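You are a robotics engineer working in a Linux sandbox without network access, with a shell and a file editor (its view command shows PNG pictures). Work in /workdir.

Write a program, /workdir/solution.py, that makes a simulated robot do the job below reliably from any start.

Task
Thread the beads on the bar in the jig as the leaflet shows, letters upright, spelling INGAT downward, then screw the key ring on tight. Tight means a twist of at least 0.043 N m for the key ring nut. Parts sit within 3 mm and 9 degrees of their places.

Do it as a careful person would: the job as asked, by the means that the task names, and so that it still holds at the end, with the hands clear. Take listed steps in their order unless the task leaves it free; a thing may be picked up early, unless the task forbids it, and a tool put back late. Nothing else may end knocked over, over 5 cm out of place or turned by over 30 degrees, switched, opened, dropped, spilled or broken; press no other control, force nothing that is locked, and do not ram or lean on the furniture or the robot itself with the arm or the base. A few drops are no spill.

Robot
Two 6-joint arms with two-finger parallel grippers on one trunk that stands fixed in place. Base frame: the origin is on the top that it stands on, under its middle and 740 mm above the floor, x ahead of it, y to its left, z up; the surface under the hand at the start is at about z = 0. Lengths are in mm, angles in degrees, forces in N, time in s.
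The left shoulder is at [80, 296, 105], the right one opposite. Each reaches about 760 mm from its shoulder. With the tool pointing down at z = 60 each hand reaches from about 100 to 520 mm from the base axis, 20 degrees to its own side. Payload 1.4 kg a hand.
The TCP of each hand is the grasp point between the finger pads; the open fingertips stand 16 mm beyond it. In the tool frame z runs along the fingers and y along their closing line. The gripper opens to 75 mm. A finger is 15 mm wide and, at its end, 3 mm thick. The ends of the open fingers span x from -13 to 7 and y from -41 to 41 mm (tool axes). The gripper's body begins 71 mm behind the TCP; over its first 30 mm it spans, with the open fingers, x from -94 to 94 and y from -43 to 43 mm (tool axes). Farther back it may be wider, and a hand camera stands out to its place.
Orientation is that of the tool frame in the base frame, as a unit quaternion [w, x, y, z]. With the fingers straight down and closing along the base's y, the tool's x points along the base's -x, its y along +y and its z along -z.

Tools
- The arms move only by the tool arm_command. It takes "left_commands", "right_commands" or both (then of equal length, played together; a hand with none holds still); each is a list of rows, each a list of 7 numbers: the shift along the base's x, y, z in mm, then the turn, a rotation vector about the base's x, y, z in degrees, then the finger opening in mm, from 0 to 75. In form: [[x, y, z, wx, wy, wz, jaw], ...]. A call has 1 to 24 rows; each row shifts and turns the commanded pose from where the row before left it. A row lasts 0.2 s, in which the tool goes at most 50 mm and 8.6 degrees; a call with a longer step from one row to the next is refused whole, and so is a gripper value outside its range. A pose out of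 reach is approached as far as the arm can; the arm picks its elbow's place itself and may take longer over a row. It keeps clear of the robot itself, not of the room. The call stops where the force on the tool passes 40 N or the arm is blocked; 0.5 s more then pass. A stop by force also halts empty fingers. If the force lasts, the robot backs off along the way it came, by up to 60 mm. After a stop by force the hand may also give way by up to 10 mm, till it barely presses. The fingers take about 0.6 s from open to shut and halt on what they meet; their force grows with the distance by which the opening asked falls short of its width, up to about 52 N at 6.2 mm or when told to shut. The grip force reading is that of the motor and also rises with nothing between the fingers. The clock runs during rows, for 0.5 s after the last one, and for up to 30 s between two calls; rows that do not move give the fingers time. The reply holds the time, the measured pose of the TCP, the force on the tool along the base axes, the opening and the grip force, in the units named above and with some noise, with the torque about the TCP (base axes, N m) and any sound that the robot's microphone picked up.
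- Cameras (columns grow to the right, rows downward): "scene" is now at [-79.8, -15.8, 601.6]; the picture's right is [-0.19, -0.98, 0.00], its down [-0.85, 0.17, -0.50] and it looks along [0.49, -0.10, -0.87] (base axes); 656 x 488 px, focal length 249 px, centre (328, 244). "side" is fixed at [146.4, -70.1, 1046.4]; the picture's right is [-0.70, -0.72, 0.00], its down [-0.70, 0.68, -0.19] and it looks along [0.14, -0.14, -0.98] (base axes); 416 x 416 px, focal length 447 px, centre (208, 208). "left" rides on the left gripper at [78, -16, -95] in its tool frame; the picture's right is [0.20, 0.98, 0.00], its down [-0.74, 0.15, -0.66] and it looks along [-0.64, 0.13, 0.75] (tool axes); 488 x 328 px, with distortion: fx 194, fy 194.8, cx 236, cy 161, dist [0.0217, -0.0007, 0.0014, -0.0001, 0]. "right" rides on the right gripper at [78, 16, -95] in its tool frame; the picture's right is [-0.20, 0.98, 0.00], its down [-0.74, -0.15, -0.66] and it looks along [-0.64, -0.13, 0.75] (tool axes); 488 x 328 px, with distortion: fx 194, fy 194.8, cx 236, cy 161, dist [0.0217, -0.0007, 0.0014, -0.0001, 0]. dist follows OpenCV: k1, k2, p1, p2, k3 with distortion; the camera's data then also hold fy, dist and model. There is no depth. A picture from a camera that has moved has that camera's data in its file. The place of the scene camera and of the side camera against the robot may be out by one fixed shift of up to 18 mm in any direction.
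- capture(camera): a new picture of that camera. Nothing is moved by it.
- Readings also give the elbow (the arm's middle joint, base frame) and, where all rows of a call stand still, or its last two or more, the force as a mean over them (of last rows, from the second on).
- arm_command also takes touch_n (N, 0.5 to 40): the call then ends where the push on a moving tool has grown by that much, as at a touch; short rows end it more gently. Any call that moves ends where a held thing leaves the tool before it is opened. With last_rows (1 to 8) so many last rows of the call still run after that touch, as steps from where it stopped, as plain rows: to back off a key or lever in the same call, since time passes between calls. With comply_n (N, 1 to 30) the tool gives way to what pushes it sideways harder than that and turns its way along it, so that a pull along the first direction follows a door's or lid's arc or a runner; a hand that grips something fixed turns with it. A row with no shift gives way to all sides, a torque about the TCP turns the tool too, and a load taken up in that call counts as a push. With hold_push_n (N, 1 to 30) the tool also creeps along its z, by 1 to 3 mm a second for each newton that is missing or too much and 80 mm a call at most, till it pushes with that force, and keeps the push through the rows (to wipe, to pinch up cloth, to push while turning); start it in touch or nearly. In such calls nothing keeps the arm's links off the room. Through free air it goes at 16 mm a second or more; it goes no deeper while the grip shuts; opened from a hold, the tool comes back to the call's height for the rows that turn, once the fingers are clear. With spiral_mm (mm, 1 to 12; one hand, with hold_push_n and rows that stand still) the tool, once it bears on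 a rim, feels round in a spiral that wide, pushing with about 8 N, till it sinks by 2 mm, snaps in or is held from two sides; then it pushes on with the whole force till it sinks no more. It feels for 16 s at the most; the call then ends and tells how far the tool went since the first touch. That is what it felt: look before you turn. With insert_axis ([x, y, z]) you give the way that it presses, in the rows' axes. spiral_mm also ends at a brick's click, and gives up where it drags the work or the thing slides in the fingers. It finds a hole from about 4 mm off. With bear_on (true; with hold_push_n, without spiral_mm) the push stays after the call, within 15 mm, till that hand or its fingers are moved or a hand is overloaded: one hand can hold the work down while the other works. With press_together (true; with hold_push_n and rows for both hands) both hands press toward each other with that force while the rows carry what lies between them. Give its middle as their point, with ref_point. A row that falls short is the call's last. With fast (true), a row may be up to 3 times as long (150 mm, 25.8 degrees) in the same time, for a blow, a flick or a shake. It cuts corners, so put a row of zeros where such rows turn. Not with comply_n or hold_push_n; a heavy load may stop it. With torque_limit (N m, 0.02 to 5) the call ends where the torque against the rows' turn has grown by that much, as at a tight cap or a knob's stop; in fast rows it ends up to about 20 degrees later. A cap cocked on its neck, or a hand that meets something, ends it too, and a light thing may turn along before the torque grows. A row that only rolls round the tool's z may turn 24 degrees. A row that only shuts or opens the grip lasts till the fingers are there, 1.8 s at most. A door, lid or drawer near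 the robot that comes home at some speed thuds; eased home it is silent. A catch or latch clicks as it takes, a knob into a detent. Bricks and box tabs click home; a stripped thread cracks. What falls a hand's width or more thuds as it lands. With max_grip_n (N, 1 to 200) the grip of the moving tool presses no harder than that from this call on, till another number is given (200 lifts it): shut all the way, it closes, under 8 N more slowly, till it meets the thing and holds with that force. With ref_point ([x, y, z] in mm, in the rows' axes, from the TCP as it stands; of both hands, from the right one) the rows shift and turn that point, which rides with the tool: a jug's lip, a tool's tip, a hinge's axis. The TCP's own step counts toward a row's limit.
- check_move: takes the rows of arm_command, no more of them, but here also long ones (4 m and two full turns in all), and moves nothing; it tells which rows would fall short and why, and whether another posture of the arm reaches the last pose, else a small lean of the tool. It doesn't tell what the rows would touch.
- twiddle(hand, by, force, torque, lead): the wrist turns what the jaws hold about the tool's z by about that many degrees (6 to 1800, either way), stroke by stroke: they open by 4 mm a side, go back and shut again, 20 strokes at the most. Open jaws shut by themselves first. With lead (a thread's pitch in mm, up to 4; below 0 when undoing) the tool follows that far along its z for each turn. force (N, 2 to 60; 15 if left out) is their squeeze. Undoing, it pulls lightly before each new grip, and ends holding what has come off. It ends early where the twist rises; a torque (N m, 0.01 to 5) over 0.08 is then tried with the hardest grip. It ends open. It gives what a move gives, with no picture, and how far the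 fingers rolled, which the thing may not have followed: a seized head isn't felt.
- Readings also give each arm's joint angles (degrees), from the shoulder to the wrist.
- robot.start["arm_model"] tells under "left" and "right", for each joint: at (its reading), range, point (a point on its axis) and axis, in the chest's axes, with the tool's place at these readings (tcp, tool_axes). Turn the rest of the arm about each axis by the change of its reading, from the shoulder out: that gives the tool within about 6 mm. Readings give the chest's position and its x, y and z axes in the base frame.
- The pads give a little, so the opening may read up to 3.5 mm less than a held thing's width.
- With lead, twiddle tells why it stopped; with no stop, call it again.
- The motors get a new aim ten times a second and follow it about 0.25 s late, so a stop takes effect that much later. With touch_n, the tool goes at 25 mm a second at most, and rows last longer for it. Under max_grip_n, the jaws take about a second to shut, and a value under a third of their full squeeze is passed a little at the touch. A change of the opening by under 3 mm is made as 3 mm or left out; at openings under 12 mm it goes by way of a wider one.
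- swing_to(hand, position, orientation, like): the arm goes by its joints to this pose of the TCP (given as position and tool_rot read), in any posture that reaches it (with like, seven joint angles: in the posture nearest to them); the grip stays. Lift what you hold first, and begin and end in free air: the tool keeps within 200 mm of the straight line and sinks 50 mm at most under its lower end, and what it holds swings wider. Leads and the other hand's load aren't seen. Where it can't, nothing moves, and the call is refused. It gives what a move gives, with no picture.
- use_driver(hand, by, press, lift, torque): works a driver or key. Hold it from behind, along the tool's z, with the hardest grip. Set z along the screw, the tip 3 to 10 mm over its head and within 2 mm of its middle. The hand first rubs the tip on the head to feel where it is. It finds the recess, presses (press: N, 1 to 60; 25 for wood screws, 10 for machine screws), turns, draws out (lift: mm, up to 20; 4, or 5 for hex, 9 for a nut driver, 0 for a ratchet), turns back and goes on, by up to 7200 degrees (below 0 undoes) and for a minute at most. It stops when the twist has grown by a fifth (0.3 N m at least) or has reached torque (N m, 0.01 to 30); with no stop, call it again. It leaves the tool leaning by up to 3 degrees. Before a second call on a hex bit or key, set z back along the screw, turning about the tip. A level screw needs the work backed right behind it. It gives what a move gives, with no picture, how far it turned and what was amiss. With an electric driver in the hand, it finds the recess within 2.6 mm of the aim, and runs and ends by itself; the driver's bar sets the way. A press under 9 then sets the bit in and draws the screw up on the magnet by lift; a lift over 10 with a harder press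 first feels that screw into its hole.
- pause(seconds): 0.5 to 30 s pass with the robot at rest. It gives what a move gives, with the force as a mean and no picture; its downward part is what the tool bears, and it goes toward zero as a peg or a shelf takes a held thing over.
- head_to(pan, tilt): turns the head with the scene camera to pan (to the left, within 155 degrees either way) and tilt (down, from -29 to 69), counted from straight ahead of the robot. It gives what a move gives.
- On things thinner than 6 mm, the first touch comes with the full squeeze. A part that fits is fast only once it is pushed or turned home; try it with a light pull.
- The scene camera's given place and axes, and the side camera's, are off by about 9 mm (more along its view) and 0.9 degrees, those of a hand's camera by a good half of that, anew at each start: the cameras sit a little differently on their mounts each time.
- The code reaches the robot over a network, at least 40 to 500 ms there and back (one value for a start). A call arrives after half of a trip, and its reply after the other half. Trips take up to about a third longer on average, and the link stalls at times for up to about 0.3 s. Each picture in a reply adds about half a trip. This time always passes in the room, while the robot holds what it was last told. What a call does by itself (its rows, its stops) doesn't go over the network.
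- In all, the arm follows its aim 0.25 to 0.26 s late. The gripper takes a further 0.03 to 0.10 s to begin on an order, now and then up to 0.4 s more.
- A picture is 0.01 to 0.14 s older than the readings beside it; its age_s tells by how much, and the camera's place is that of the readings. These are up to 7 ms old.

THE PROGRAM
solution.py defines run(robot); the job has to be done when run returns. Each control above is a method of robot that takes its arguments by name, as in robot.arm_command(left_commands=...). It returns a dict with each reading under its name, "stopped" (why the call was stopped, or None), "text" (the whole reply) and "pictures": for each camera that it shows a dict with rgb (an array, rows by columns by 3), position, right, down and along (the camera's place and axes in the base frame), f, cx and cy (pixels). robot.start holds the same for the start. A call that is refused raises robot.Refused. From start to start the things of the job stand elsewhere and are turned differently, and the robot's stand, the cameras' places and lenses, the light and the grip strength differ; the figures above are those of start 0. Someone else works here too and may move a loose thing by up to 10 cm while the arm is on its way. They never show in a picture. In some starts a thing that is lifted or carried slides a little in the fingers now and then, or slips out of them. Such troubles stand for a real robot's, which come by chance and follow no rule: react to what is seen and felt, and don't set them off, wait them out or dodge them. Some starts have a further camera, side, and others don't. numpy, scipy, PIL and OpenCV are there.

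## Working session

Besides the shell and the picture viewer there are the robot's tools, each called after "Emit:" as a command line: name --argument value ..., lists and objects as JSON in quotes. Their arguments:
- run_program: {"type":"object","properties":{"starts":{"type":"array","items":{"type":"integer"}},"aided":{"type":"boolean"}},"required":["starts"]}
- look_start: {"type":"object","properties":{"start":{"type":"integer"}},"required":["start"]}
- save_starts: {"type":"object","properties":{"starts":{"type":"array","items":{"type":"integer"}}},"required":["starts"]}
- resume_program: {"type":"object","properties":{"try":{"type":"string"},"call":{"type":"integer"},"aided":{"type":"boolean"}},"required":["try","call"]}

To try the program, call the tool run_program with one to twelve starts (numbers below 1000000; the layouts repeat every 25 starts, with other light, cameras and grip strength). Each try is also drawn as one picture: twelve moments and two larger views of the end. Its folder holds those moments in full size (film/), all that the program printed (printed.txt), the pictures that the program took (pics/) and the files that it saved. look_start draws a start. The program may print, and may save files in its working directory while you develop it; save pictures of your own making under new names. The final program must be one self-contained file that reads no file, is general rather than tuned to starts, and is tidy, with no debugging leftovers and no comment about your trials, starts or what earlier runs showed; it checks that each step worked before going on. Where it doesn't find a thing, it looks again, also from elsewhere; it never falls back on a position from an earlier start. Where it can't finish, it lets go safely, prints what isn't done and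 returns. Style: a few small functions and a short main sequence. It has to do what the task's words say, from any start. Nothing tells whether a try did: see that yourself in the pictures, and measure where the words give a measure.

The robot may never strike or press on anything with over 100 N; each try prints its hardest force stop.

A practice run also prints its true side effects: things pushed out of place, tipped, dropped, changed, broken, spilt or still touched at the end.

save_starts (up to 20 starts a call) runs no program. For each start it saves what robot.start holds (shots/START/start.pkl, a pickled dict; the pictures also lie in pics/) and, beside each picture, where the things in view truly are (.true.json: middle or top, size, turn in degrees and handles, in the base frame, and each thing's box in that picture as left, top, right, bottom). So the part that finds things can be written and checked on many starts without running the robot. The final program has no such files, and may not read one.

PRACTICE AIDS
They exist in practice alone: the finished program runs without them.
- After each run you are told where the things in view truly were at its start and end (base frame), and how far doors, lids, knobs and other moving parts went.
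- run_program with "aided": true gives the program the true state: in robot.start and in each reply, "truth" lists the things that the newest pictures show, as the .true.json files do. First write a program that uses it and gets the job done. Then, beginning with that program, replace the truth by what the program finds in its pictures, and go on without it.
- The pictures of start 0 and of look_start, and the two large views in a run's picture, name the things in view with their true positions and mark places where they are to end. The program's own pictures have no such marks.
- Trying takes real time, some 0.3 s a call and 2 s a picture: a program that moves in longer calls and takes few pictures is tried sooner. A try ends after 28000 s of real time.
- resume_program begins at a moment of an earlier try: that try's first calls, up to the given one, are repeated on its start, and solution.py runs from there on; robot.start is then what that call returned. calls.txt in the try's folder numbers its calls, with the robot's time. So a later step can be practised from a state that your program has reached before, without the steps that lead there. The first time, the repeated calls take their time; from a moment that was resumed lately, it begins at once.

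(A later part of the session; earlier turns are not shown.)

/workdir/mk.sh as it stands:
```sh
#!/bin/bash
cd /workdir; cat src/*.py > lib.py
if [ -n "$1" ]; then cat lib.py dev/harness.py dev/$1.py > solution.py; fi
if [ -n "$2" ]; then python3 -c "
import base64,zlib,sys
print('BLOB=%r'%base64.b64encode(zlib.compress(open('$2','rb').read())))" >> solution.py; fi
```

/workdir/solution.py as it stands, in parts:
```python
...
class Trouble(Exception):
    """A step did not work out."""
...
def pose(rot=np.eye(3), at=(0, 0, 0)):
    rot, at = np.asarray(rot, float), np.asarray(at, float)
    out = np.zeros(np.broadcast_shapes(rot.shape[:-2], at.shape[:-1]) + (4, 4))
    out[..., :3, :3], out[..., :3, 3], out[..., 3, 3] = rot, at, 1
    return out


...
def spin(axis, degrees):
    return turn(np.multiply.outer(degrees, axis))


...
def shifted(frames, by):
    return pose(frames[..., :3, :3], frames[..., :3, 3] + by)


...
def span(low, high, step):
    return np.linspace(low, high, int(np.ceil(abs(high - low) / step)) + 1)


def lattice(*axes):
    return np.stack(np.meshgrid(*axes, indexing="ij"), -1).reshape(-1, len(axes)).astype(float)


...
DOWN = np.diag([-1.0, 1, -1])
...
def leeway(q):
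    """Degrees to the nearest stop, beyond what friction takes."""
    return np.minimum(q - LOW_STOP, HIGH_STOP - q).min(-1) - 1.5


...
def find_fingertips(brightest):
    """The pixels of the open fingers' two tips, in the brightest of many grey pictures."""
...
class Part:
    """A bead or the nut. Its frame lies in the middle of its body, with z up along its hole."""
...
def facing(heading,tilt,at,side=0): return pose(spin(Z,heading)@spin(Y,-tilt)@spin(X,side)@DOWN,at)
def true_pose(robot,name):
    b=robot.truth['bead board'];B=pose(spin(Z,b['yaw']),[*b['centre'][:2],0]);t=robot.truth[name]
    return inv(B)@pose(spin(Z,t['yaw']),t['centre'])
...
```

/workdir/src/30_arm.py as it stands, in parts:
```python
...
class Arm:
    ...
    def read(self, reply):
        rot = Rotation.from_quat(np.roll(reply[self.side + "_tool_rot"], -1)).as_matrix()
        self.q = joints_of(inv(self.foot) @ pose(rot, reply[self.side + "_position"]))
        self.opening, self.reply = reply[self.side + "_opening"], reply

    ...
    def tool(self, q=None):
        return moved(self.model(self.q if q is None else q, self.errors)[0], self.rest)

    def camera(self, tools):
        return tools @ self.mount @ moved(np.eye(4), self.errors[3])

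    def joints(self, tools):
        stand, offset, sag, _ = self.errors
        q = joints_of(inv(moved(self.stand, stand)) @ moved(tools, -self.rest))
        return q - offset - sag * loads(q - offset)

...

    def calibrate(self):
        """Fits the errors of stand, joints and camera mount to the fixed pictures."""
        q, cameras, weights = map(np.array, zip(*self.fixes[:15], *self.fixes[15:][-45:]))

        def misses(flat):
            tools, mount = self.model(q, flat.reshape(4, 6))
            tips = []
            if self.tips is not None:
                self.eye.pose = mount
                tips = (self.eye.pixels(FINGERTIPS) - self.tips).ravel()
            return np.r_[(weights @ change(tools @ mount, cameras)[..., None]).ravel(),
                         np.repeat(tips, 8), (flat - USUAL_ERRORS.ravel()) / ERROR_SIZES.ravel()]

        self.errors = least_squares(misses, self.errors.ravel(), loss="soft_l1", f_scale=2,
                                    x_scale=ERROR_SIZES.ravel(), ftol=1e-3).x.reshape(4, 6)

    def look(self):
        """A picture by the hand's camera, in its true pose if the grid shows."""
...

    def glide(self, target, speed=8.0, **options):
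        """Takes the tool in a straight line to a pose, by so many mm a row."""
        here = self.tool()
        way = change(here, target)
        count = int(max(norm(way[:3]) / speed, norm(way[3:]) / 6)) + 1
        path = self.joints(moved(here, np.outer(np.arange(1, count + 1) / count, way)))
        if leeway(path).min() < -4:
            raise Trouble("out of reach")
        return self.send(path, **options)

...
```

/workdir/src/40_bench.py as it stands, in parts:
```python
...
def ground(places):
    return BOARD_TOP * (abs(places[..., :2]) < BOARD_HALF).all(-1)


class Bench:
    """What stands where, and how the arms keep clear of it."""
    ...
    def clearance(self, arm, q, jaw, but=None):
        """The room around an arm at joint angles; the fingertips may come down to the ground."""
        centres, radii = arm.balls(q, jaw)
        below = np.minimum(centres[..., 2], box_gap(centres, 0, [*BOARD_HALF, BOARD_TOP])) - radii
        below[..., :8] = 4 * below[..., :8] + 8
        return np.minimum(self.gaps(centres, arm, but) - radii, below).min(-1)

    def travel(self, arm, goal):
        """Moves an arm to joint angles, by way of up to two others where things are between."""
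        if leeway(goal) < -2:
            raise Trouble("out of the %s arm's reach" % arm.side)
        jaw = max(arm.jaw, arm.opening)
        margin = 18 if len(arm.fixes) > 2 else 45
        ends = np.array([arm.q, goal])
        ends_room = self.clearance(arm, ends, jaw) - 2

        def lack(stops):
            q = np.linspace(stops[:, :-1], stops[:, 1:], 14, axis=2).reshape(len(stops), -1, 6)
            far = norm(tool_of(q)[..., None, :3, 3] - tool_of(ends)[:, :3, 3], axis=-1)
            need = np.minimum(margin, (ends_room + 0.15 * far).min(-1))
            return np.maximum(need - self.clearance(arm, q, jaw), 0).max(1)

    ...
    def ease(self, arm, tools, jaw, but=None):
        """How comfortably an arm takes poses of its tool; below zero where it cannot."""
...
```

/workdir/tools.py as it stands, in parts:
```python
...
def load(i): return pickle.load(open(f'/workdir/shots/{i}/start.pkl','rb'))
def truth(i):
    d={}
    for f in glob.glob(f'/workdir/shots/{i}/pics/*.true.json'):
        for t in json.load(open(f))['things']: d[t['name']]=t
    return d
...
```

View /workdir/tmp/m.png

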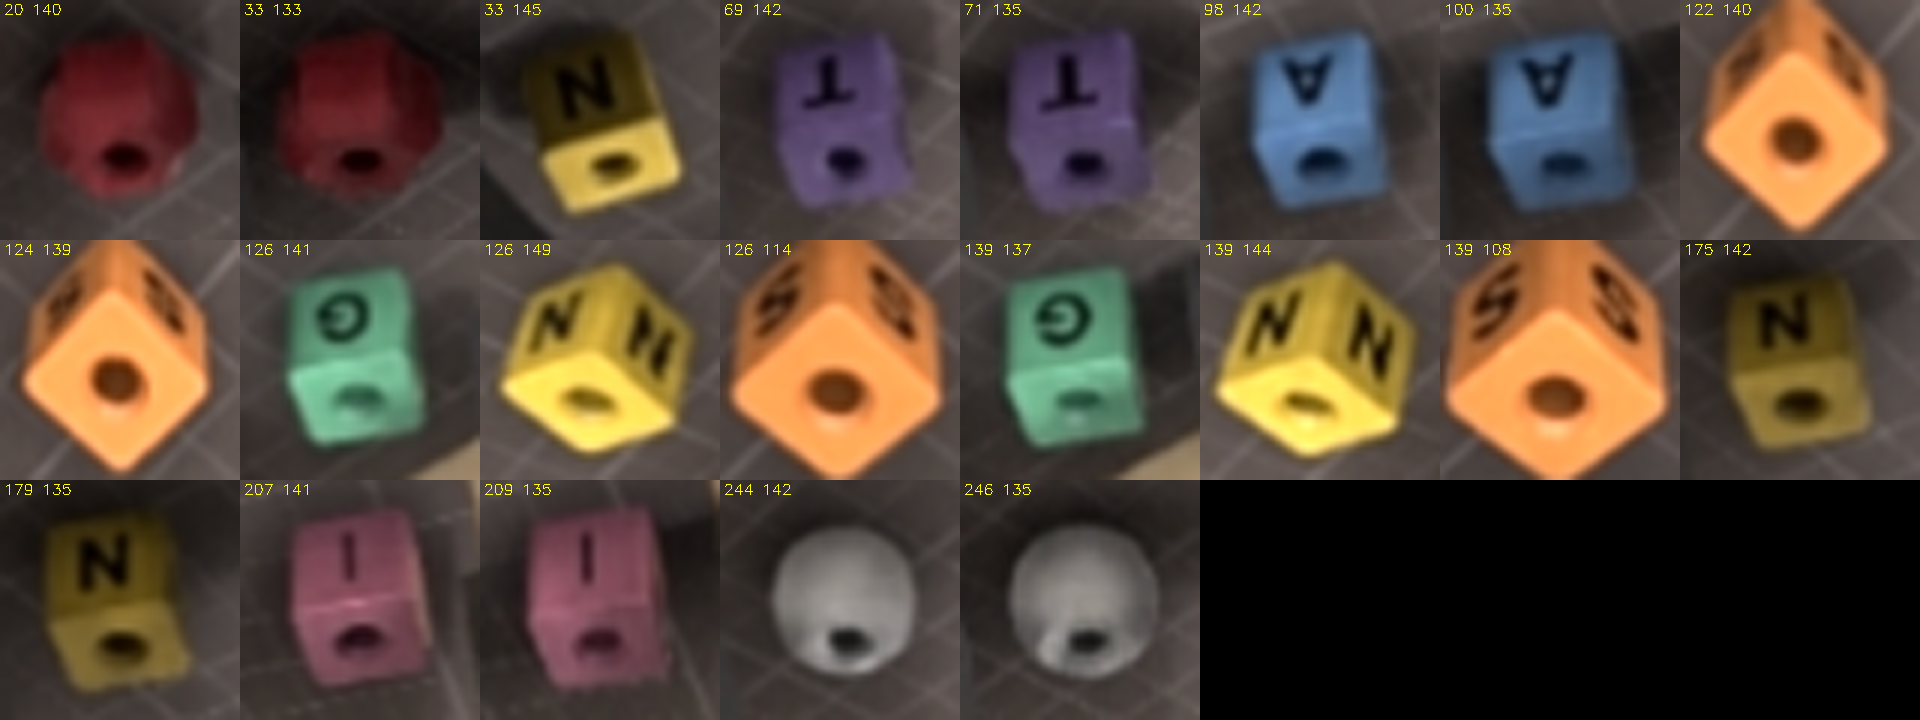

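View /workdir/tmp/m2.png

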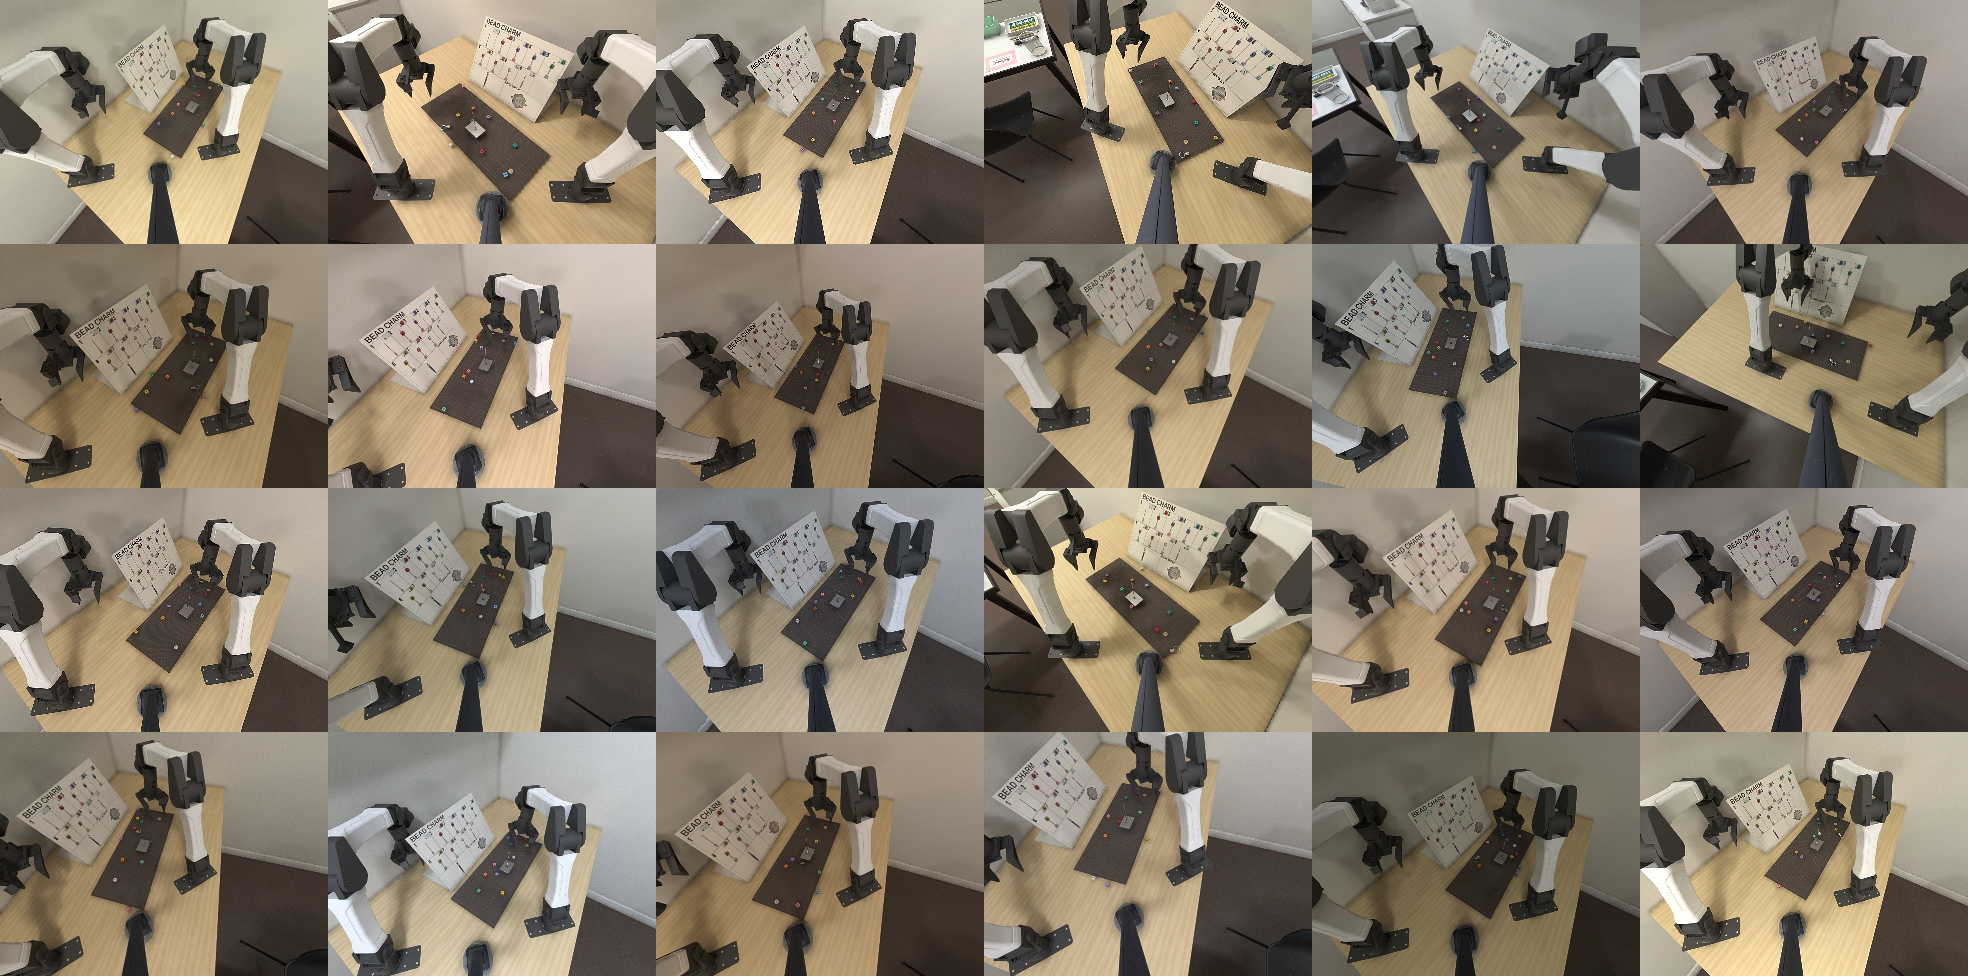

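```bash
cd /workdir && python3 - <<'E'
p='src/40_bench.py';s=open(p).read()
s=s.rstrip('\n')+'''

    def viewpoint(self, arm, spot, far):
        """Joint angles from which an arm's camera sees a spot from above, at least so far off."""
        heading, pitch, side, farther = self.dice.uniform([-50, 0, -15, 1], [50, 45, 15, 2.2], (600, 4)).T
        rots = spin(Z, arm.heading(spot) + heading) @ spin(Y, -pitch) @ spin(X, side) @ DOWN
        cameras = arm.camera(pose(rots))
        sights = cameras[:, :3, :3] @ [0, -0.3, 0.95]
        tools = pose(rots, spot - cameras[:, :3, 3] - sights * far * farther[:, None])
        q = arm.joints(tools)
        cost = 100 * farther + pitch + 0.1 * abs(q - arm.q).sum(1)
        cost[(leeway(q) < 3) | (tools[:, 2, 3] < 75)] = np.inf
        for best in np.argsort(cost)[:np.isfinite(cost).sum()]:
            if self.clearance(arm, q[best], 75) > arm.margin():
                return q[best]
        raise Trouble("the %s arm cannot look there" % arm.side)
'''
s=s.replace("""        margin = 18 if len(arm.fixes) > 2 else 45
""","").replace("need = np.minimum(margin,","need = np.minimum(arm.margin(),")
open(p,'w').write(s)
p='src/30_arm.py';s=open(p).read()
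s=s.replace('''    def calibrate(self):''','''    def margin(self):
        """The room to keep around the arm, which is less once it is calibrated."""
        return 18 if len(self.fixes) > 2 else 45

    def calibrate(self):''')
s=s.replace("< 1\n\n\n    def glide","< 1\n\n    def glide")
open(p,'w').write(s)
E
cat > dev/e11.py <<'E'
NAMES=['red flower bead','purple letter bead','blue letter bead','green letter bead','yellow letter bead','pink letter bead','white round bead','key ring nut']
SPOTS=[(0,-20),(-70,-60),(-220,-60),(-220,60),(-70,60),(70,60),(220,60),(220,-60),(70,-60)]
def main(robot):
    b=Bench(robot);a=b.arms[0];fx=[]
    for s in SPOTS:
        try: b.travel(a,b.viewpoint(a,np.r_[s,0],300 if not a.fixes else 230));fx.append(int(a.look().fixed))
        except Trouble as e: print(s,e)
    a.tips=find_fingertips(a.brightest);a.calibrate();a.look();print(a.side,fx,a.errors[3])
    b.parts=[Part(n,'nut' if 'nut' in n else 'cube') for n in NAMES+['orange letter bead','teal letter bead']]
    for p in b.parts:
        if p.name in robot.truth: p.pose=true_pose(robot,p.name)
    for p in b.parts[:8]:
        if p.pose is None: print('unseen',p.name);continue
        t=robot.truth[p.name]
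        if not(t['tilt']>3 or t['centre'][2]<14 or p.name in('white round bead','red flower bead') or b.dice.random()<.25): continue
        p.pose=true_pose(robot,p.name)
        g=lattice(span(0,345,15),span(15,50,5));T=facing(g[:,0],g[:,1],p.pose[:3,3]+18*Z)
        e=np.minimum(b.ease(a,T,30,p),b.ease(a,shifted(T,25*Z),30,p))-0.1*abs(g[:,1]-(45 if t['tilt']>30 else 15))+b.dice.random(len(g))
        T=T[e.argmax()]
        if e.max()<-2: print('cannot',p.name);continue
        a.jaw=32
        try: b.travel(a,a.joints(shifted(T,25*Z)));a.look();a.glide(T);a.look();a.glide(shifted(T,25*Z))
        except Trouble as e: print(p.name,e)
E
./mk.sh e11; cat > t11.py <<'E'
exec(open('solution.py').read())
from tools import *
import os
for i in sorted(map(int,os.listdir('shots'))):
    class R: start=load(i)
    b=Bench(R);a=b.arms[0];out=[];t0=time.time()
    for k,s in enumerate(SPOTS):
        try:
            q=b.viewpoint(a,np.r_[s,0],300 if not a.fixes else 230);c=a.camera(a.tool(q));out.append((int(norm(c[:3,3]-np.r_[s,0])),int(c[2,3])));a.q=q;a.fixes.append(0)
        except Trouble as e: out.append(None)
    print(i,out,round(time.time()-t0,1))
E
python3 t11.py
```

```text
0 [(299, 255), (240, 217), (241, 219), (231, 205), (232, 206), (240, 208), (235, 193), (234, 202), (230, 207)] 0.0
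1 [(308, 278), (243, 219), (241, 212), (230, 188), (232, 212), (240, 218), (235, 202), (231, 208), (232, 204)] 0.0
2 [(299, 255), (240, 217), (241, 220), (231, 205), (232, 206), (240, 208), (234, 171), (234, 203), (230, 207)] 0.0
3 [(308, 278), (243, 219), (241, 212), (230, 188), (236, 211), (240, 218), (235, 202), (231, 208), (232, 204)] 0.0
4 [(308, 278), (243, 219), (241, 212), (230, 188), (236, 211), (240, 217), (235, 202), (231, 208), (232, 204)] 0.0
5 [(299, 255), (240, 217), (241, 219), (230, 190), (236, 203), (247, 220), (234, 170), (229, 190), (230, 207)] 0.0
6 [(299, 255), (240, 217), (241, 220), (231, 205), (232, 206), (240, 208), (235, 194), (234, 203), (230, 207)] 0.0
7 [(299, 255), (240, 216), (241, 219), (231, 205), (232, 206), (240, 208), (234, 170), (234, 202), (230, 207)] 0.0
8 [(299, 255), (240, 217), (241, 220), (231, 205), (232, 206), (240, 208), (234, 170), (234, 202), (230, 207)] 0.0
9 [(299, 255), (240, 216), (241, 219), (231, 205), (232, 206), (240, 208), (234, 170), (229, 190), (230, 207)] 0.0
10 [(299, 255), (240, 217), (241, 220), (231, 205), (232, 206), (240, 208), (235, 193), (234, 203), (230, 207)] 0.0
12 [(308, 278), (229, 196), (236, 199), (231, 209), (232, 212), (240, 217), (235, 202), (234, 203), (230, 202)] 0.0
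13 [(299, 255), (240, 217), (241, 220), (231, 205), (232, 206), (240, 208), (235, 194), (234, 203), (230, 207)] 0.0
14 [(299, 255), (240, 216), (241, 219), (231, 205), (232, 206), (240, 208), (235, 193), (234, 202), (230, 207)] 0.0
15 [(299, 255), (240, 217), (241, 220), (231, 205), (232, 206), (240, 208), (235, 193), (234, 209), (230, 207)] 0.0
16 [(308, 278), (243, 219), (241, 212), (230, 188), (236, 211), (240, 218), (235, 202), (266, 209), (232, 204)] 0.1
17 [(301, 247), (229, 189), (236, 155), (236, 208), (232, 206), (240, 208), (235, 193), (231, 201), (232, 208)] 0.0
19 [(299, 255), (243, 213), (241, 219), (230, 189), (232, 206), (240, 208), (234, 170), (234, 202), (230, 207)] 0.0
20 [(299, 255), (240, 217), (241, 220), (231, 205), (232, 206), (240, 208), (235, 194), (234, 203), (230, 207)] 0.0
21 [(299, 255), (240, 217), (241, 219), (231, 205), (232, 206), (240, 208), (234, 170), (234, 202), (230, 207)] 0.0
22 [(299, 255), (240, 217), (241, 219), (231, 205), (232, 206), (240, 208), (235, 193), (234, 202), (230, 207)] 0.0
23 [(299, 255), (240, 217), (241, 220), (231, 205), (232, 206), (247, 220), (234, 170), (229, 190), (230, 207)] 0.0
24 [(299, 255), (240, 217), (241, 219), (231, 205), (232, 206), (240, 208), (235, 193), (234, 202), (230, 207)] 0.0
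25 [(299, 255), (240, 217), (241, 220), (231, 205), (232, 206), (240, 208), (235, 194), (234, 203), (230, 207)] 0.0
26 [(308, 278), (243, 219), (241, 212), (230, 187), (232, 212), (240, 217), (235, 202), (231, 208), (232, 203)] 0.0
36 [(299, 255), (240, 217), (241, 220), (231, 205), (232, 206), (247, 220), (234, 170), (229, 190), (230, 207)] 0.0
```

```bash
cd /workdir && python3 - <<'E'
p='src/40_bench.py';s=open(p).read()
s=s.replace('''        """The room around an arm at joint angles; the fingertips may come down to the ground."""''','''        """The room around an arm at joint angles; at a part, its fingertips may go low."""''')
s=s.replace("""        below[..., :8] = 4 * below[..., :8] + 8
""","""        below[..., :8] = 4 * below[..., :8] + 8 if but else below[..., :8] - 15
""")
open(p,'w').write(s)
E
./mk.sh e11
```

```text
(no output)
```

Emit:
run_program --starts '[0,1,2,5,6,8,9,12,14,15,20,23]' --aided true

```text
start 0: the program ran to its end; ended at 104 s after 54 calls; force stops 0; side effects: none; picture: runs/018_start0/film.png
truly, at the start (base frame, mm): red flower bead middle [401.0, -309.0, 15.0], turned -172.0 degrees; purple letter bead middle [253.0, -38.0, 15.0], turned 131.0 degrees; blue letter bead middle [463.0, -197.0, 15.0], turned 58.0 degrees; green letter bead middle [202.0, -274.0, 7.0], turned 47.0 degrees; yellow letter bead middle [513.0, -246.0, 15.0], turned 58.0 degrees; pink letter bead middle [358.0, -171.0, 15.0], turned 133.0 degrees; white round bead middle [72.0, -70.0, 8.0], turned -133.0 degrees; key ring nut middle [459.0, -478.0, 15.0], turned 126.0 degrees; charm bar middle [318.0, -240.0, 76.0], turned -45.0 degrees; teal letter bead middle [477.0, -308.0, 15.0], turned -55.0 degrees; bead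 board middle [332.0, -226.0, 15.0], turned -45.0 degrees; orange letter bead middle [301.0, -124.0, 15.0], turned -48.0 degrees; bead charm leaflet middle [556.0, -69.0, 133.0], turned -42.0 degrees
truly, at the end (base frame, mm): red flower bead middle [401.0, -309.0, 15.0], turned -172.0 degrees; purple letter bead middle [253.0, -38.0, 15.0], turned 131.0 degrees; blue letter bead middle [463.0, -197.0, 15.0], turned 58.0 degrees; green letter bead middle [202.0, -274.0, 7.0], turned 47.0 degrees; yellow letter bead middle [513.0, -246.0, 15.0], turned 58.0 degrees; pink letter bead middle [358.0, -171.0, 15.0], turned 133.0 degrees; white round bead middle [72.0, -70.0, 8.0], turned -133.0 degrees; key ring nut middle [459.0, -478.0, 15.0], turned 126.0 degrees; teal letter bead middle [477.0, -308.0, 15.0], turned -55.0 degrees; charm bar middle [318.0, -240.0, 76.0], turned -45.0 degrees; bead board middle [332.0, -226.0, 15.0], turned -45.0 degrees; orange letter bead middle [301.0, -124.0, 15.0], turned -48.0 degrees; bead charm leaflet middle [556.0, -69.0, 133.0], turned -42.0 degrees
right [1, 1, 1, 1, 1, 1, 1, 1, 1] [-4.55 -3.89 -3.42 -0.2   0.49 -0.26]

start 1: the program ran to its end; ended at 64 s after 36 calls; force stops 0; side effects: none; picture: runs/018_start1/film.png
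truly, at the start (base frame, mm): red flower bead middle [195.0, 40.0, 15.0], turned 168.0 degrees; purple letter bead middle [359.0, 19.0, 15.0], turned 51.0 degrees; blue letter bead middle [108.0, -47.0, 15.0], turned 106.0 degrees; green letter bead middle [336.0, 88.0, 15.0], turned 99.0 degrees; yellow letter bead middle [367.0, 152.0, 15.0], turned -144.0 degrees; pink letter bead middle [547.0, 149.0, 15.0], turned -63.0 degrees; white round bead middle [227.0, 163.0, 8.0], turned 75.0 degrees; key ring nut middle [306.0, 200.0, 15.0], turned -169.0 degrees; orange letter bead middle [407.0, 88.0, 15.0], turned -138.0 degrees; teal letter bead middle [223.0, -88.0, 15.0], turned -145.0 degrees; charm bar middle [290.0, 71.0, 76.0], turned -135.0 degrees; bead board middle [304.0, 57.0, 15.0], turned -135.0 degrees; bead charm leaflet middle [552.0, -88.0, 133.0], turned -131.0 degrees
truly, at the end (base frame, mm): red flower bead middle [195.0, 40.0, 15.0], turned 168.0 degrees; purple letter bead middle [359.0, 19.0, 15.0], turned 51.0 degrees; blue letter bead middle [108.0, -47.0, 15.0], turned 106.0 degrees; green letter bead middle [336.0, 88.0, 15.0], turned 99.0 degrees; yellow letter bead middle [367.0, 152.0, 15.0], turned -144.0 degrees; pink letter bead middle [547.0, 149.0, 15.0], turned -63.0 degrees; white round bead middle [227.0, 163.0, 8.0], turned 75.0 degrees; key ring nut middle [306.0, 200.0, 15.0], turned -169.0 degrees; charm bar middle [290.0, 71.0, 76.0], turned -135.0 degrees; bead board middle [304.0, 57.0, 15.0], turned -135.0 degrees; orange letter bead middle [407.0, 88.0, 15.0], turned -138.0 degrees; teal letter bead middle [223.0, -88.0, 15.0], turned -145.0 degrees; bead charm leaflet middle [552.0, -88.0, 133.0], turned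 -131.0 degrees
left [1, 1, 1, 1, 1, 1, 1, 1, 1] [-1.39 -0.05 -2.4  -0.6  -0.19  0.24]

start 2: the program ran to its end; ended at 85 s after 48 calls; force stops 0; side effects: none; picture: runs/018_start2/film.png
truly, at the start (base frame, mm): red flower bead middle [518.0, -192.0, 15.0], turned 28.0 degrees; purple letter bead middle [147.0, 10.0, 7.0], turned 127.0 degrees; blue letter bead middle [507.0, -466.0, 7.0], turned -138.0 degrees; green letter bead middle [420.0, -161.0, 15.0], turned 30.0 degrees; yellow letter bead middle [182.0, -49.0, 15.0], turned -58.0 degrees; pink letter bead middle [256.0, -181.0, 15.0], turned 137.0 degrees; white round bead middle [427.0, -385.0, 15.0], turned 114.0 degrees; key ring nut middle [392.0, -292.0, 15.0], turned 166.0 degrees; charm bar middle [354.0, -205.0, 76.0], turned -45.0 degrees; teal letter bead middle [513.0, -272.0, 15.0], turned -55.0 degrees; bead board middle [368.0, -191.0, 15.0], turned -45.0 degrees; orange letter bead middle [336.0, -88.0, 15.0], turned -48.0 degrees; bead charm leaflet middle [565.0, -32.0, 133.0], turned -45.0 degrees
truly, at the end (base frame, mm): red flower bead middle [518.0, -192.0, 15.0], turned 28.0 degrees; purple letter bead middle [147.0, 10.0, 7.0], turned 127.0 degrees; blue letter bead middle [507.0, -466.0, 7.0], turned -138.0 degrees; green letter bead middle [420.0, -161.0, 15.0], turned 30.0 degrees; yellow letter bead middle [182.0, -49.0, 15.0], turned -58.0 degrees; pink letter bead middle [256.0, -181.0, 15.0], turned 137.0 degrees; white round bead middle [427.0, -385.0, 15.0], turned 114.0 degrees; key ring nut middle [392.0, -292.0, 15.0], turned 166.0 degrees; charm bar middle [354.0, -205.0, 76.0], turned -45.0 degrees; bead board middle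 [368.0, -191.0, 15.0], turned -45.0 degrees; teal letter bead middle [513.0, -272.0, 15.0], turned -55.0 degrees; orange letter bead middle [336.0, -88.0, 15.0], turned -48.0 degrees; bead charm leaflet middle [565.0, -32.0, 133.0], turned -45.0 degrees
right [1, 1, 1, 1, 1, 1, 1, 1, 1] [ 4.9  -5.02  9.1  -0.12 -0.18 -0.34]

start 5: the program ran to its end; ended at 93 s after 58 calls; force stops 0; side effects: none; picture: runs/018_start5/film.png
truly, at the start (base frame, mm): red flower bead middle [491.0, -293.0, 15.0], turned 129.0 degrees; purple letter bead middle [474.0, -112.0, 15.0], turned -35.0 degrees; blue letter bead middle [690.0, -291.0, 9.0], turned -135.0 degrees; green letter bead middle [408.0, -101.0, 15.0], turned 29.0 degrees; yellow letter bead middle [337.0, -10.0, 15.0], turned 98.0 degrees; pink letter bead middle [194.0, -93.0, 15.0], turned -166.0 degrees; white round bead middle [220.0, -21.0, 15.0], turned 141.0 degrees; key ring nut middle [397.0, -278.0, 15.0], turned -170.0 degrees; charm bar middle [389.0, -170.0, 76.0], turned -45.0 degrees; bead board middle [403.0, -156.0, 15.0], turned -45.0 degrees; teal letter bead middle [548.0, -237.0, 15.0], turned -55.0 degrees; orange letter bead middle [371.0, -53.0, 15.0], turned -48.0 degrees; bead charm leaflet middle [605.0, 1.0, 133.0], turned -51.0 degrees
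truly, at the end (base frame, mm): red flower bead middle [491.0, -293.0, 15.0], turned 129.0 degrees; purple letter bead middle [474.0, -112.0, 15.0], turned -35.0 degrees; blue letter bead middle [690.0, -291.0, 9.0], turned -135.0 degrees; green letter bead middle [408.0, -101.0, 15.0], turned 29.0 degrees; yellow letter bead middle [337.0, -10.0, 15.0], turned 98.0 degrees; pink letter bead middle [194.0, -93.0, 15.0], turned -166.0 degrees; white round bead middle [220.0, -21.0, 15.0], turned 141.0 degrees; key ring nut middle [397.0, -278.0, 15.0], turned -170.0 degrees; charm bar middle [389.0, -170.0, 76.0], turned -45.0 degrees; bead board middle [403.0, -156.0, 15.0], turned -45.0 degrees; teal letter bead middle [548.0, -237.0, 15.0], turned -55.0 degrees; orange letter bead middle [371.0, -53.0, 15.0], turned -48.0 degrees; bead charm leaflet middle [605.0, 1.0, 133.0], turned -51.0 degrees
right [1, 1, 1, 1, 1, 1, 1, 1, 1] [-1.99  2.36  0.38 -0.74 -0.46 -0.05]

start 6: the program ran to its end; ended at 103 s after 52 calls; force stops 0; side effects: none; picture: runs/018_start6/film.png
truly, at the start (base frame, mm): purple letter bead middle [182.0, 33.0, 7.0], turned 173.0 degrees; blue letter bead middle [536.0, -351.0, 15.0], turned -101.0 degrees; green letter bead middle [336.0, -56.0, 11.0], turned -87.0 degrees; yellow letter bead middle [247.0, -20.0, 15.0], turned 106.0 degrees; pink letter bead middle [177.0, -252.0, 7.0], turned -118.0 degrees; white round bead middle [349.0, -355.0, 15.0], turned 132.0 degrees; key ring nut middle [222.0, -227.0, 15.0], turned 1.0 degrees; charm bar middle [318.0, -240.0, 76.0], turned -45.0 degrees; teal letter bead middle [477.0, -308.0, 15.0], turned -55.0 degrees; bead board middle [332.0, -226.0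, 15.0], turned -45.0 degrees; orange letter bead middle [301.0, -124.0, 15.0], turned -48.0 degrees; bead charm leaflet middle [480.0, 3.0, 133.0], turned -46.0 degrees
truly, at the end (base frame, mm): red flower bead middle [518.0, -394.0, 15.0], turned -44.0 degrees; purple letter bead middle [182.0, 33.0, 7.0], turned 173.0 degrees; blue letter bead middle [536.0, -351.0, 15.0], turned -101.0 degrees; green letter bead middle [336.0, -56.0, 11.0], turned -87.0 degrees; yellow letter bead middle [247.0, -20.0, 15.0], turned 106.0 degrees; pink letter bead middle [177.0, -252.0, 7.0], turned -118.0 degrees; white round bead middle [349.0, -355.0, 15.0], turned 132.0 degrees; key ring nut middle [222.0, -227.0, 15.0], turned 1.0 degrees; charm bar middle [318.0, -240.0, 76.0], turned -45.0 degrees; bead board middle [332.0, -226.0, 15.0], turned -45.0 degrees; orange letter bead middle [301.0, -124.0, 15.0], turned -48.0 degrees; teal letter bead middle [477.0, -308.0, 15.0], turned -55.0 degrees; bead charm leaflet middle [480.0, 3.0, 133.0], turned -46.0 degrees
right [1, 1, 1, 1, 1, 1, 1, 1, 1] [ 1.05 -1.18 -6.6  -0.36 -0.12  0.09]

start 8: the program ran to its end; ended at 82 s after 51 calls; force stops 0; side effects: none; picture: runs/018_start8/film.png
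truly, at the start (base frame, mm): red flower bead middle [289.0, -175.0, 15.0], turned 107.0 degrees; purple letter bead middle [397.0, -76.0, 15.0], turned -136.0 degrees; blue letter bead middle [459.0, -482.0, 7.0], turned -149.0 degrees; green letter bead middle [134.0, -36.0, 15.0], turned -87.0 degrees; yellow letter bead middle [255.0, -154.0, 15.0], turned 28.0 degrees; pink letter bead middle [229.0, -81.0, 15.0], turned 174.0 degrees; white round bead middle [389.0, -13.0, 7.0], turned 68.0 degrees; charm bar middle [354.0, -205.0, 76.0], turned -45.0 degrees; teal letter bead middle [513.0, -272.0, 15.0], turned -55.0 degrees; bead board middle [368.0, -191.0, 15.0], turned -45.0 degrees; orange letter bead middle [336.0, -88.0, 15.0], turned -48.0 degrees; bead charm leaflet middle [523.0, 13.0, 133.0], turned -41.0 degrees
truly, at the end (base frame, mm): red flower bead middle [289.0, -175.0, 15.0], turned 107.0 degrees; purple letter bead middle [397.0, -76.0, 15.0], turned -136.0 degrees; blue letter bead middle [459.0, -482.0, 7.0], turned -149.0 degrees; green letter bead middle [134.0, -36.0, 15.0], turned -87.0 degrees; yellow letter bead middle [255.0, -154.0, 15.0], turned 28.0 degrees; pink letter bead middle [229.0, -81.0, 15.0], turned 174.0 degrees; white round bead middle [389.0, -13.0, 7.0], turned 68.0 degrees; key ring nut middle [507.0, -418.0, 15.0], turned -98.0 degrees; teal letter bead middle [513.0, -272.0, 15.0], turned -55.0 degrees; charm bar middle [354.0, -205.0, 76.0], turned -45.0 degrees; bead board middle [368.0, -191.0, 15.0], turned -45.0 degrees; bead charm leaflet middle [523.0, 13.0, 133.0], turned -41.0 degrees; orange letter bead middle [336.0, -88.0, 15.0], turned -48.0 degrees
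right [1, 1, 1, 1, 1, 1, 1, 1, 1] [ 0.02  3.54 -9.28  0.01 -0.28  0.55]

start 9: the program ran to its end; ended at 92 s after 52 calls; force stops 0; side effects: none; picture: runs/018_start9/film.png
truly, at the start (base frame, mm): red flower bead middle [418.0, -329.0, 15.0], turned -136.0 degrees; purple letter bead middle [259.0, -88.0, 15.0], turned -99.0 degrees; blue letter bead middle [383.0, -397.0, 7.0], turned -149.0 degrees; green letter bead middle [447.0, -109.0, 15.0], turned 63.0 degrees; yellow letter bead middle [215.0, -62.0, 15.0], turned -151.0 degrees; pink letter bead middle [338.0, -153.0, 15.0], turned 118.0 degrees; white round bead middle [232.0, -191.0, 15.0], turned -103.0 degrees; key ring nut middle [504.0, -457.0, 9.0], turned -110.0 degrees; charm bar middle [354.0, -205.0, 76.0], turned -45.0 degrees; teal letter bead middle [513.0, -272.0, 15.0], turned -55.0 degrees; bead board middle [368.0, -191.0, 15.0], turned -45.0 degrees; orange letter bead middle [336.0, -88.0, 15.0], turned -48.0 degrees; bead charm leaflet middle [591.0, -29.0, 133.0], turned -43.0 degrees
truly, at the end (base frame, mm): red flower bead middle [418.0, -329.0, 15.0], turned -136.0 degrees; purple letter bead middle [259.0, -88.0, 15.0], turned -99.0 degrees; blue letter bead middle [383.0, -397.0, 7.0], turned -149.0 degrees; green letter bead middle [447.0, -109.0, 15.0], turned 63.0 degrees; yellow letter bead middle [215.0, -62.0, 15.0], turned -151.0 degrees; pink letter bead middle [338.0, -153.0, 15.0], turned 118.0 degrees; white round bead middle [232.0, -191.0, 15.0], turned -103.0 degrees; key ring nut middle [504.0, -457.0, 9.0], turned -110.0 degrees; teal letter bead middle [513.0, -272.0, 15.0], turned -55.0 degrees; charm bar middle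 [354.0, -205.0, 76.0], turned -45.0 degrees; bead board middle [368.0, -191.0, 15.0], turned -45.0 degrees; bead charm leaflet middle [591.0, -29.0, 133.0], turned -43.0 degrees; orange letter bead middle [336.0, -88.0, 15.0], turned -48.0 degrees
right [1, 1, 1, 1, 1, 1, 1, 1, 1] [-0.6   2.63  4.77 -0.44 -0.22 -0.23]

start 12: the program ran to its end; ended at 65 s after 36 calls; force stops 0; side effects: none; picture: runs/018_start12/film.png
truly, at the start (base frame, mm): red flower bead middle [371.0, -142.0, 8.0], turned 178.0 degrees; purple letter bead middle [216.0, 118.0, 15.0], turned -19.0 degrees; blue letter bead middle [309.0, 153.0, 15.0], turned 105.0 degrees; green letter bead middle [182.0, 428.0, 15.0], turned 74.0 degrees; yellow letter bead middle [376.0, 222.0, 15.0], turned -42.0 degrees; pink letter bead middle [332.0, 78.0, 15.0], turned 78.0 degrees; white round bead middle [303.0, 339.0, 15.0], turned -90.0 degrees; key ring nut middle [198.0, 8.0, 15.0], turned -40.0 degrees; orange letter bead middle [325.0, 250.0, 15.0], turned -93.0 degrees; bead charm leaflet middle [535.0, 242.0, 133.0], turned -89.0 degrees; charm bar middle [255.0, 155.0, 76.0], turned -90.0 degrees; bead board middle [275.0, 155.0, 15.0], turned -90.0 degrees; teal letter bead middle [320.0, -5.0, 15.0], turned -100.0 degrees
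truly, at the end (base frame, mm): red flower bead middle [371.0, -142.0, 8.0], turned 178.0 degrees; purple letter bead middle [216.0, 118.0, 15.0], turned -19.0 degrees; blue letter bead middle [309.0, 153.0, 15.0], turned 105.0 degrees; green letter bead middle [182.0, 428.0, 15.0], turned 74.0 degrees; yellow letter bead middle [376.0, 222.0, 15.0], turned -42.0 degrees; pink letter bead middle [332.0, 78.0, 15.0], turned 78.0 degrees; white round bead middle [303.0, 339.0, 15.0], turned -90.0 degrees; key ring nut middle [198.0, 8.0, 15.0], turned -40.0 degrees; teal letter bead middle [320.0, -5.0, 15.0], turned -100.0 degrees; charm bar middle [255.0, 155.0, 76.0], turned -90.0 degrees; bead board middle [275.0, 155.0, 15.0], turned -90.0 degrees; orange letter bead middle [325.0, 250.0, 15.0], turned -93.0 degrees; bead charm leaflet middle [535.0, 242.0, 133.0], turned -89.0 degrees
left [1, 1, 1, 1, 1, 1, 1, 1, 1] [ 3.02 -2.73 -7.17 -0.09  0.26  0.33]

start 14: the program ran to its end; ended at 88 s after 52 calls; force stops 0; side effects: none; picture: runs/018_start14/film.png
truly, at the start (base frame, mm): red flower bead middle [476.0, -288.0, 15.0], turned -21.0 degrees; purple letter bead middle [170.0, -175.0, 7.0], turned 106.0 degrees; blue letter bead middle [254.0, -210.0, 15.0], turned -118.0 degrees; green letter bead middle [471.0, -109.0, 7.0], turned -64.0 degrees; yellow letter bead middle [427.0, -344.0, 15.0], turned -3.0 degrees; pink letter bead middle [383.0, -197.0, 15.0], turned 123.0 degrees; white round bead middle [234.0, -121.0, 15.0], turned -60.0 degrees; key ring nut middle [460.0, -159.0, 15.0], turned -71.0 degrees; teal letter bead middle [477.0, -237.0, 15.0], turned -55.0 degrees; charm bar middle [318.0, -170.0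, 76.0], turned -45.0 degrees; bead board middle [332.0, -156.0, 15.0], turned -45.0 degrees; orange letter bead middle [301.0, -53.0, 15.0], turned -48.0 degrees; bead charm leaflet middle [509.0, 31.0, 133.0], turned -46.0 degrees
truly, at the end (base frame, mm): red flower bead middle [476.0, -288.0, 15.0], turned -21.0 degrees; purple letter bead middle [170.0, -175.0, 7.0], turned 106.0 degrees; blue letter bead middle [254.0, -210.0, 15.0], turned -118.0 degrees; green letter bead middle [471.0, -109.0, 7.0], turned -64.0 degrees; yellow letter bead middle [427.0, -344.0, 15.0], turned -3.0 degrees; pink letter bead middle [383.0, -197.0, 15.0], turned 123.0 degrees; white round bead middle [234.0, -121.0, 15.0], turned -60.0 degrees; key ring nut middle [460.0, -159.0, 15.0], turned -71.0 degrees; teal letter bead middle [477.0, -237.0, 15.0], turned -55.0 degrees; bead board middle [332.0, -156.0, 15.0], turned -45.0 degrees; charm bar middle [318.0, -170.0, 76.0], turned -45.0 degrees; bead charm leaflet middle [509.0, 31.0, 133.0], turned -46.0 degrees; orange letter bead middle [301.0, -53.0, 15.0], turned -48.0 degrees
right [1, 1, 1, 1, 1, 1, 1, 1, 1] [-0.17  0.1  -7.47 -0.07  0.17  0.4 ]

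start 15: the program ran to its end; ended at 63 s after 40 calls; force stops 0; side effects: none; picture: runs/018_start15/film.png
truly, at the start (base frame, mm): red flower bead middle [428.0, -334.0, 15.0], turned -104.0 degrees; purple letter bead middle [342.0, -62.0, 15.0], turned -162.0 degrees; blue letter bead middle [528.0, -247.0, 15.0], turned -127.0 degrees; green letter bead middle [138.0, 21.0, 15.0], turned 44.0 degrees; yellow letter bead middle [339.0, -257.0, 15.0], turned -157.0 degrees; pink letter bead middle [383.0, -106.0, 15.0], turned 160.0 degrees; white round bead middle [254.0, 40.0, 15.0], turned 26.0 degrees; key ring nut middle [585.0, -310.0, 7.0], turned 138.0 degrees; teal letter bead middle [477.0, -237.0, 15.0], turned -55.0 degrees; charm bar middle [318.0, -170.0, 76.0], turned -45.0 degrees; bead board middle [332.0, -156.0, 15.0], turned -45.0 degrees; orange letter bead middle [301.0, -53.0, 15.0], turned -48.0 degrees; bead charm leaflet middle [542.0, -23.0, 133.0], turned -46.0 degrees
truly, at the end (base frame, mm): red flower bead middle [428.0, -334.0, 15.0], turned -104.0 degrees; purple letter bead middle [342.0, -62.0, 15.0], turned -162.0 degrees; blue letter bead middle [528.0, -247.0, 15.0], turned -127.0 degrees; green letter bead middle [138.0, 21.0, 15.0], turned 44.0 degrees; yellow letter bead middle [339.0, -257.0, 15.0], turned -157.0 degrees; pink letter bead middle [383.0, -106.0, 15.0], turned 160.0 degrees; white round bead middle [254.0, 40.0, 15.0], turned 26.0 degrees; key ring nut middle [585.0, -310.0, 7.0], turned 138.0 degrees; teal letter bead middle [477.0, -237.0, 15.0], turned -55.0 degrees; bead charm leaflet middle [542.0, -23.0, 133.0], turned -46.0 degrees; bead board middle [332.0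, -156.0, 15.0], turned -45.0 degrees; charm bar middle [318.0, -170.0, 76.0], turned -45.0 degrees; orange letter bead middle [301.0, -53.0, 15.0], turned -48.0 degrees
right [1, 1, 1, 1, 1, 1, 1, 1, 1] [-1.51 -0.07 -0.69 -0.12 -0.31  0.1 ]

start 20: the program ran to its end; ended at 81 s after 47 calls; force stops 0; side effects: none; picture: runs/018_start20/film.png
truly, at the start (base frame, mm): red flower bead middle [454.0, -182.0, 15.0], turned 127.0 degrees; purple letter bead middle [421.0, -92.0, 15.0], turned 37.0 degrees; blue letter bead middle [583.0, -264.0, 15.0], turned 15.0 degrees; green letter bead middle [243.0, -124.0, 15.0], turned 175.0 degrees; yellow letter bead middle [515.0, -229.0, 15.0], turned 61.0 degrees; pink letter bead middle [84.0, 12.0, 9.0], turned 45.0 degrees; white round bead middle [223.0, 13.0, 15.0], turned -147.0 degrees; key ring nut middle [413.0, -191.0, 15.0], turned -69.0 degrees; teal letter bead middle [477.0, -237.0, 15.0], turned -55.0 degrees; charm bar middle [318.0, -170.0, 76.0], turned -45.0 degrees; bead board middle [332.0, -156.0, 15.0], turned -45.0 degrees; orange letter bead middle [301.0, -53.0, 15.0], turned -48.0 degrees; bead charm leaflet middle [569.0, -1.0, 133.0], turned -48.0 degrees
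truly, at the end (base frame, mm): red flower bead middle [454.0, -182.0, 15.0], turned 127.0 degrees; purple letter bead middle [421.0, -92.0, 15.0], turned 37.0 degrees; blue letter bead middle [583.0, -264.0, 15.0], turned 15.0 degrees; green letter bead middle [243.0, -124.0, 15.0], turned 175.0 degrees; yellow letter bead middle [515.0, -229.0, 15.0], turned 61.0 degrees; pink letter bead middle [84.0, 12.0, 9.0], turned 45.0 degrees; white round bead middle [223.0, 13.0, 15.0], turned -147.0 degrees; key ring nut middle [413.0, -191.0, 15.0], turned -69.0 degrees; charm bar middle [318.0, -170.0, 76.0], turned -45.0 degrees; teal letter bead middle [477.0, -237.0, 15.0], turned -55.0 degrees; bead board middle [332.0, -156.0, 15.0], turned -45.0 degrees; orange letter bead middle [301.0, -53.0, 15.0], turned -48.0 degrees; bead charm leaflet middle [569.0, -1.0, 133.0], turned -48.0 degrees
right [1, 1, 1, 1, 1, 1, 1, 1, 1] [ 0.24 -6.43 -0.59 -0.38 -0.36 -0.02]

start 23: the program ran to its end; ended at 75 s after 48 calls; force stops 0; side effects: none; picture: runs/018_start23/film.png
truly, at the start (base frame, mm): red flower bead middle [419.0, -143.0, 15.0], turned 117.0 degrees; purple letter bead middle [157.0, 25.0, 7.0], turned -146.0 degrees; blue letter bead middle [569.0, -310.0, 15.0], turned -124.0 degrees; green letter bead middle [422.0, -254.0, 15.0], turned 20.0 degrees; yellow letter bead middle [273.0, -213.0, 7.0], turned -158.0 degrees; pink letter bead middle [475.0, -109.0, 15.0], turned -136.0 degrees; white round bead middle [210.0, 64.0, 7.0], turned -30.0 degrees; key ring nut middle [525.0, -421.0, 15.0], turned 106.0 degrees; charm bar middle [389.0, -170.0, 76.0], turned -45.0 degrees; bead board middle [403.0, -156.0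, 15.0], turned -45.0 degrees; teal letter bead middle [548.0, -237.0, 15.0], turned -55.0 degrees; orange letter bead middle [371.0, -53.0, 15.0], turned -48.0 degrees; bead charm leaflet middle [608.0, 33.0, 133.0], turned -43.0 degrees
truly, at the end (base frame, mm): red flower bead middle [419.0, -143.0, 15.0], turned 117.0 degrees; purple letter bead middle [77.0, 78.0, 7.0], turned -152.0 degrees; blue letter bead middle [569.0, -310.0, 15.0], turned -124.0 degrees; green letter bead middle [422.0, -254.0, 15.0], turned 20.0 degrees; yellow letter bead middle [273.0, -213.0, 7.0], turned -158.0 degrees; pink letter bead middle [475.0, -109.0, 15.0], turned -136.0 degrees; white round bead middle [210.0, 64.0, 7.0], turned -30.0 degrees; key ring nut middle [525.0, -421.0, 15.0], turned 106.0 degrees; teal letter bead middle [548.0, -237.0, 15.0], turned -55.0 degrees; charm bar middle [389.0, -170.0, 76.0], turned -45.0 degrees; bead board middle [403.0, -156.0, 15.0], turned -45.0 degrees; orange letter bead middle [371.0, -53.0, 15.0], turned -48.0 degrees; bead charm leaflet middle [608.0, 33.0, 133.0], turned -43.0 degrees
right [1, 1, 1, 1, 1, 1, 1, 1, 1] [-0.82 -2.58 13.86 -0.37 -0.17  0.45]
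```

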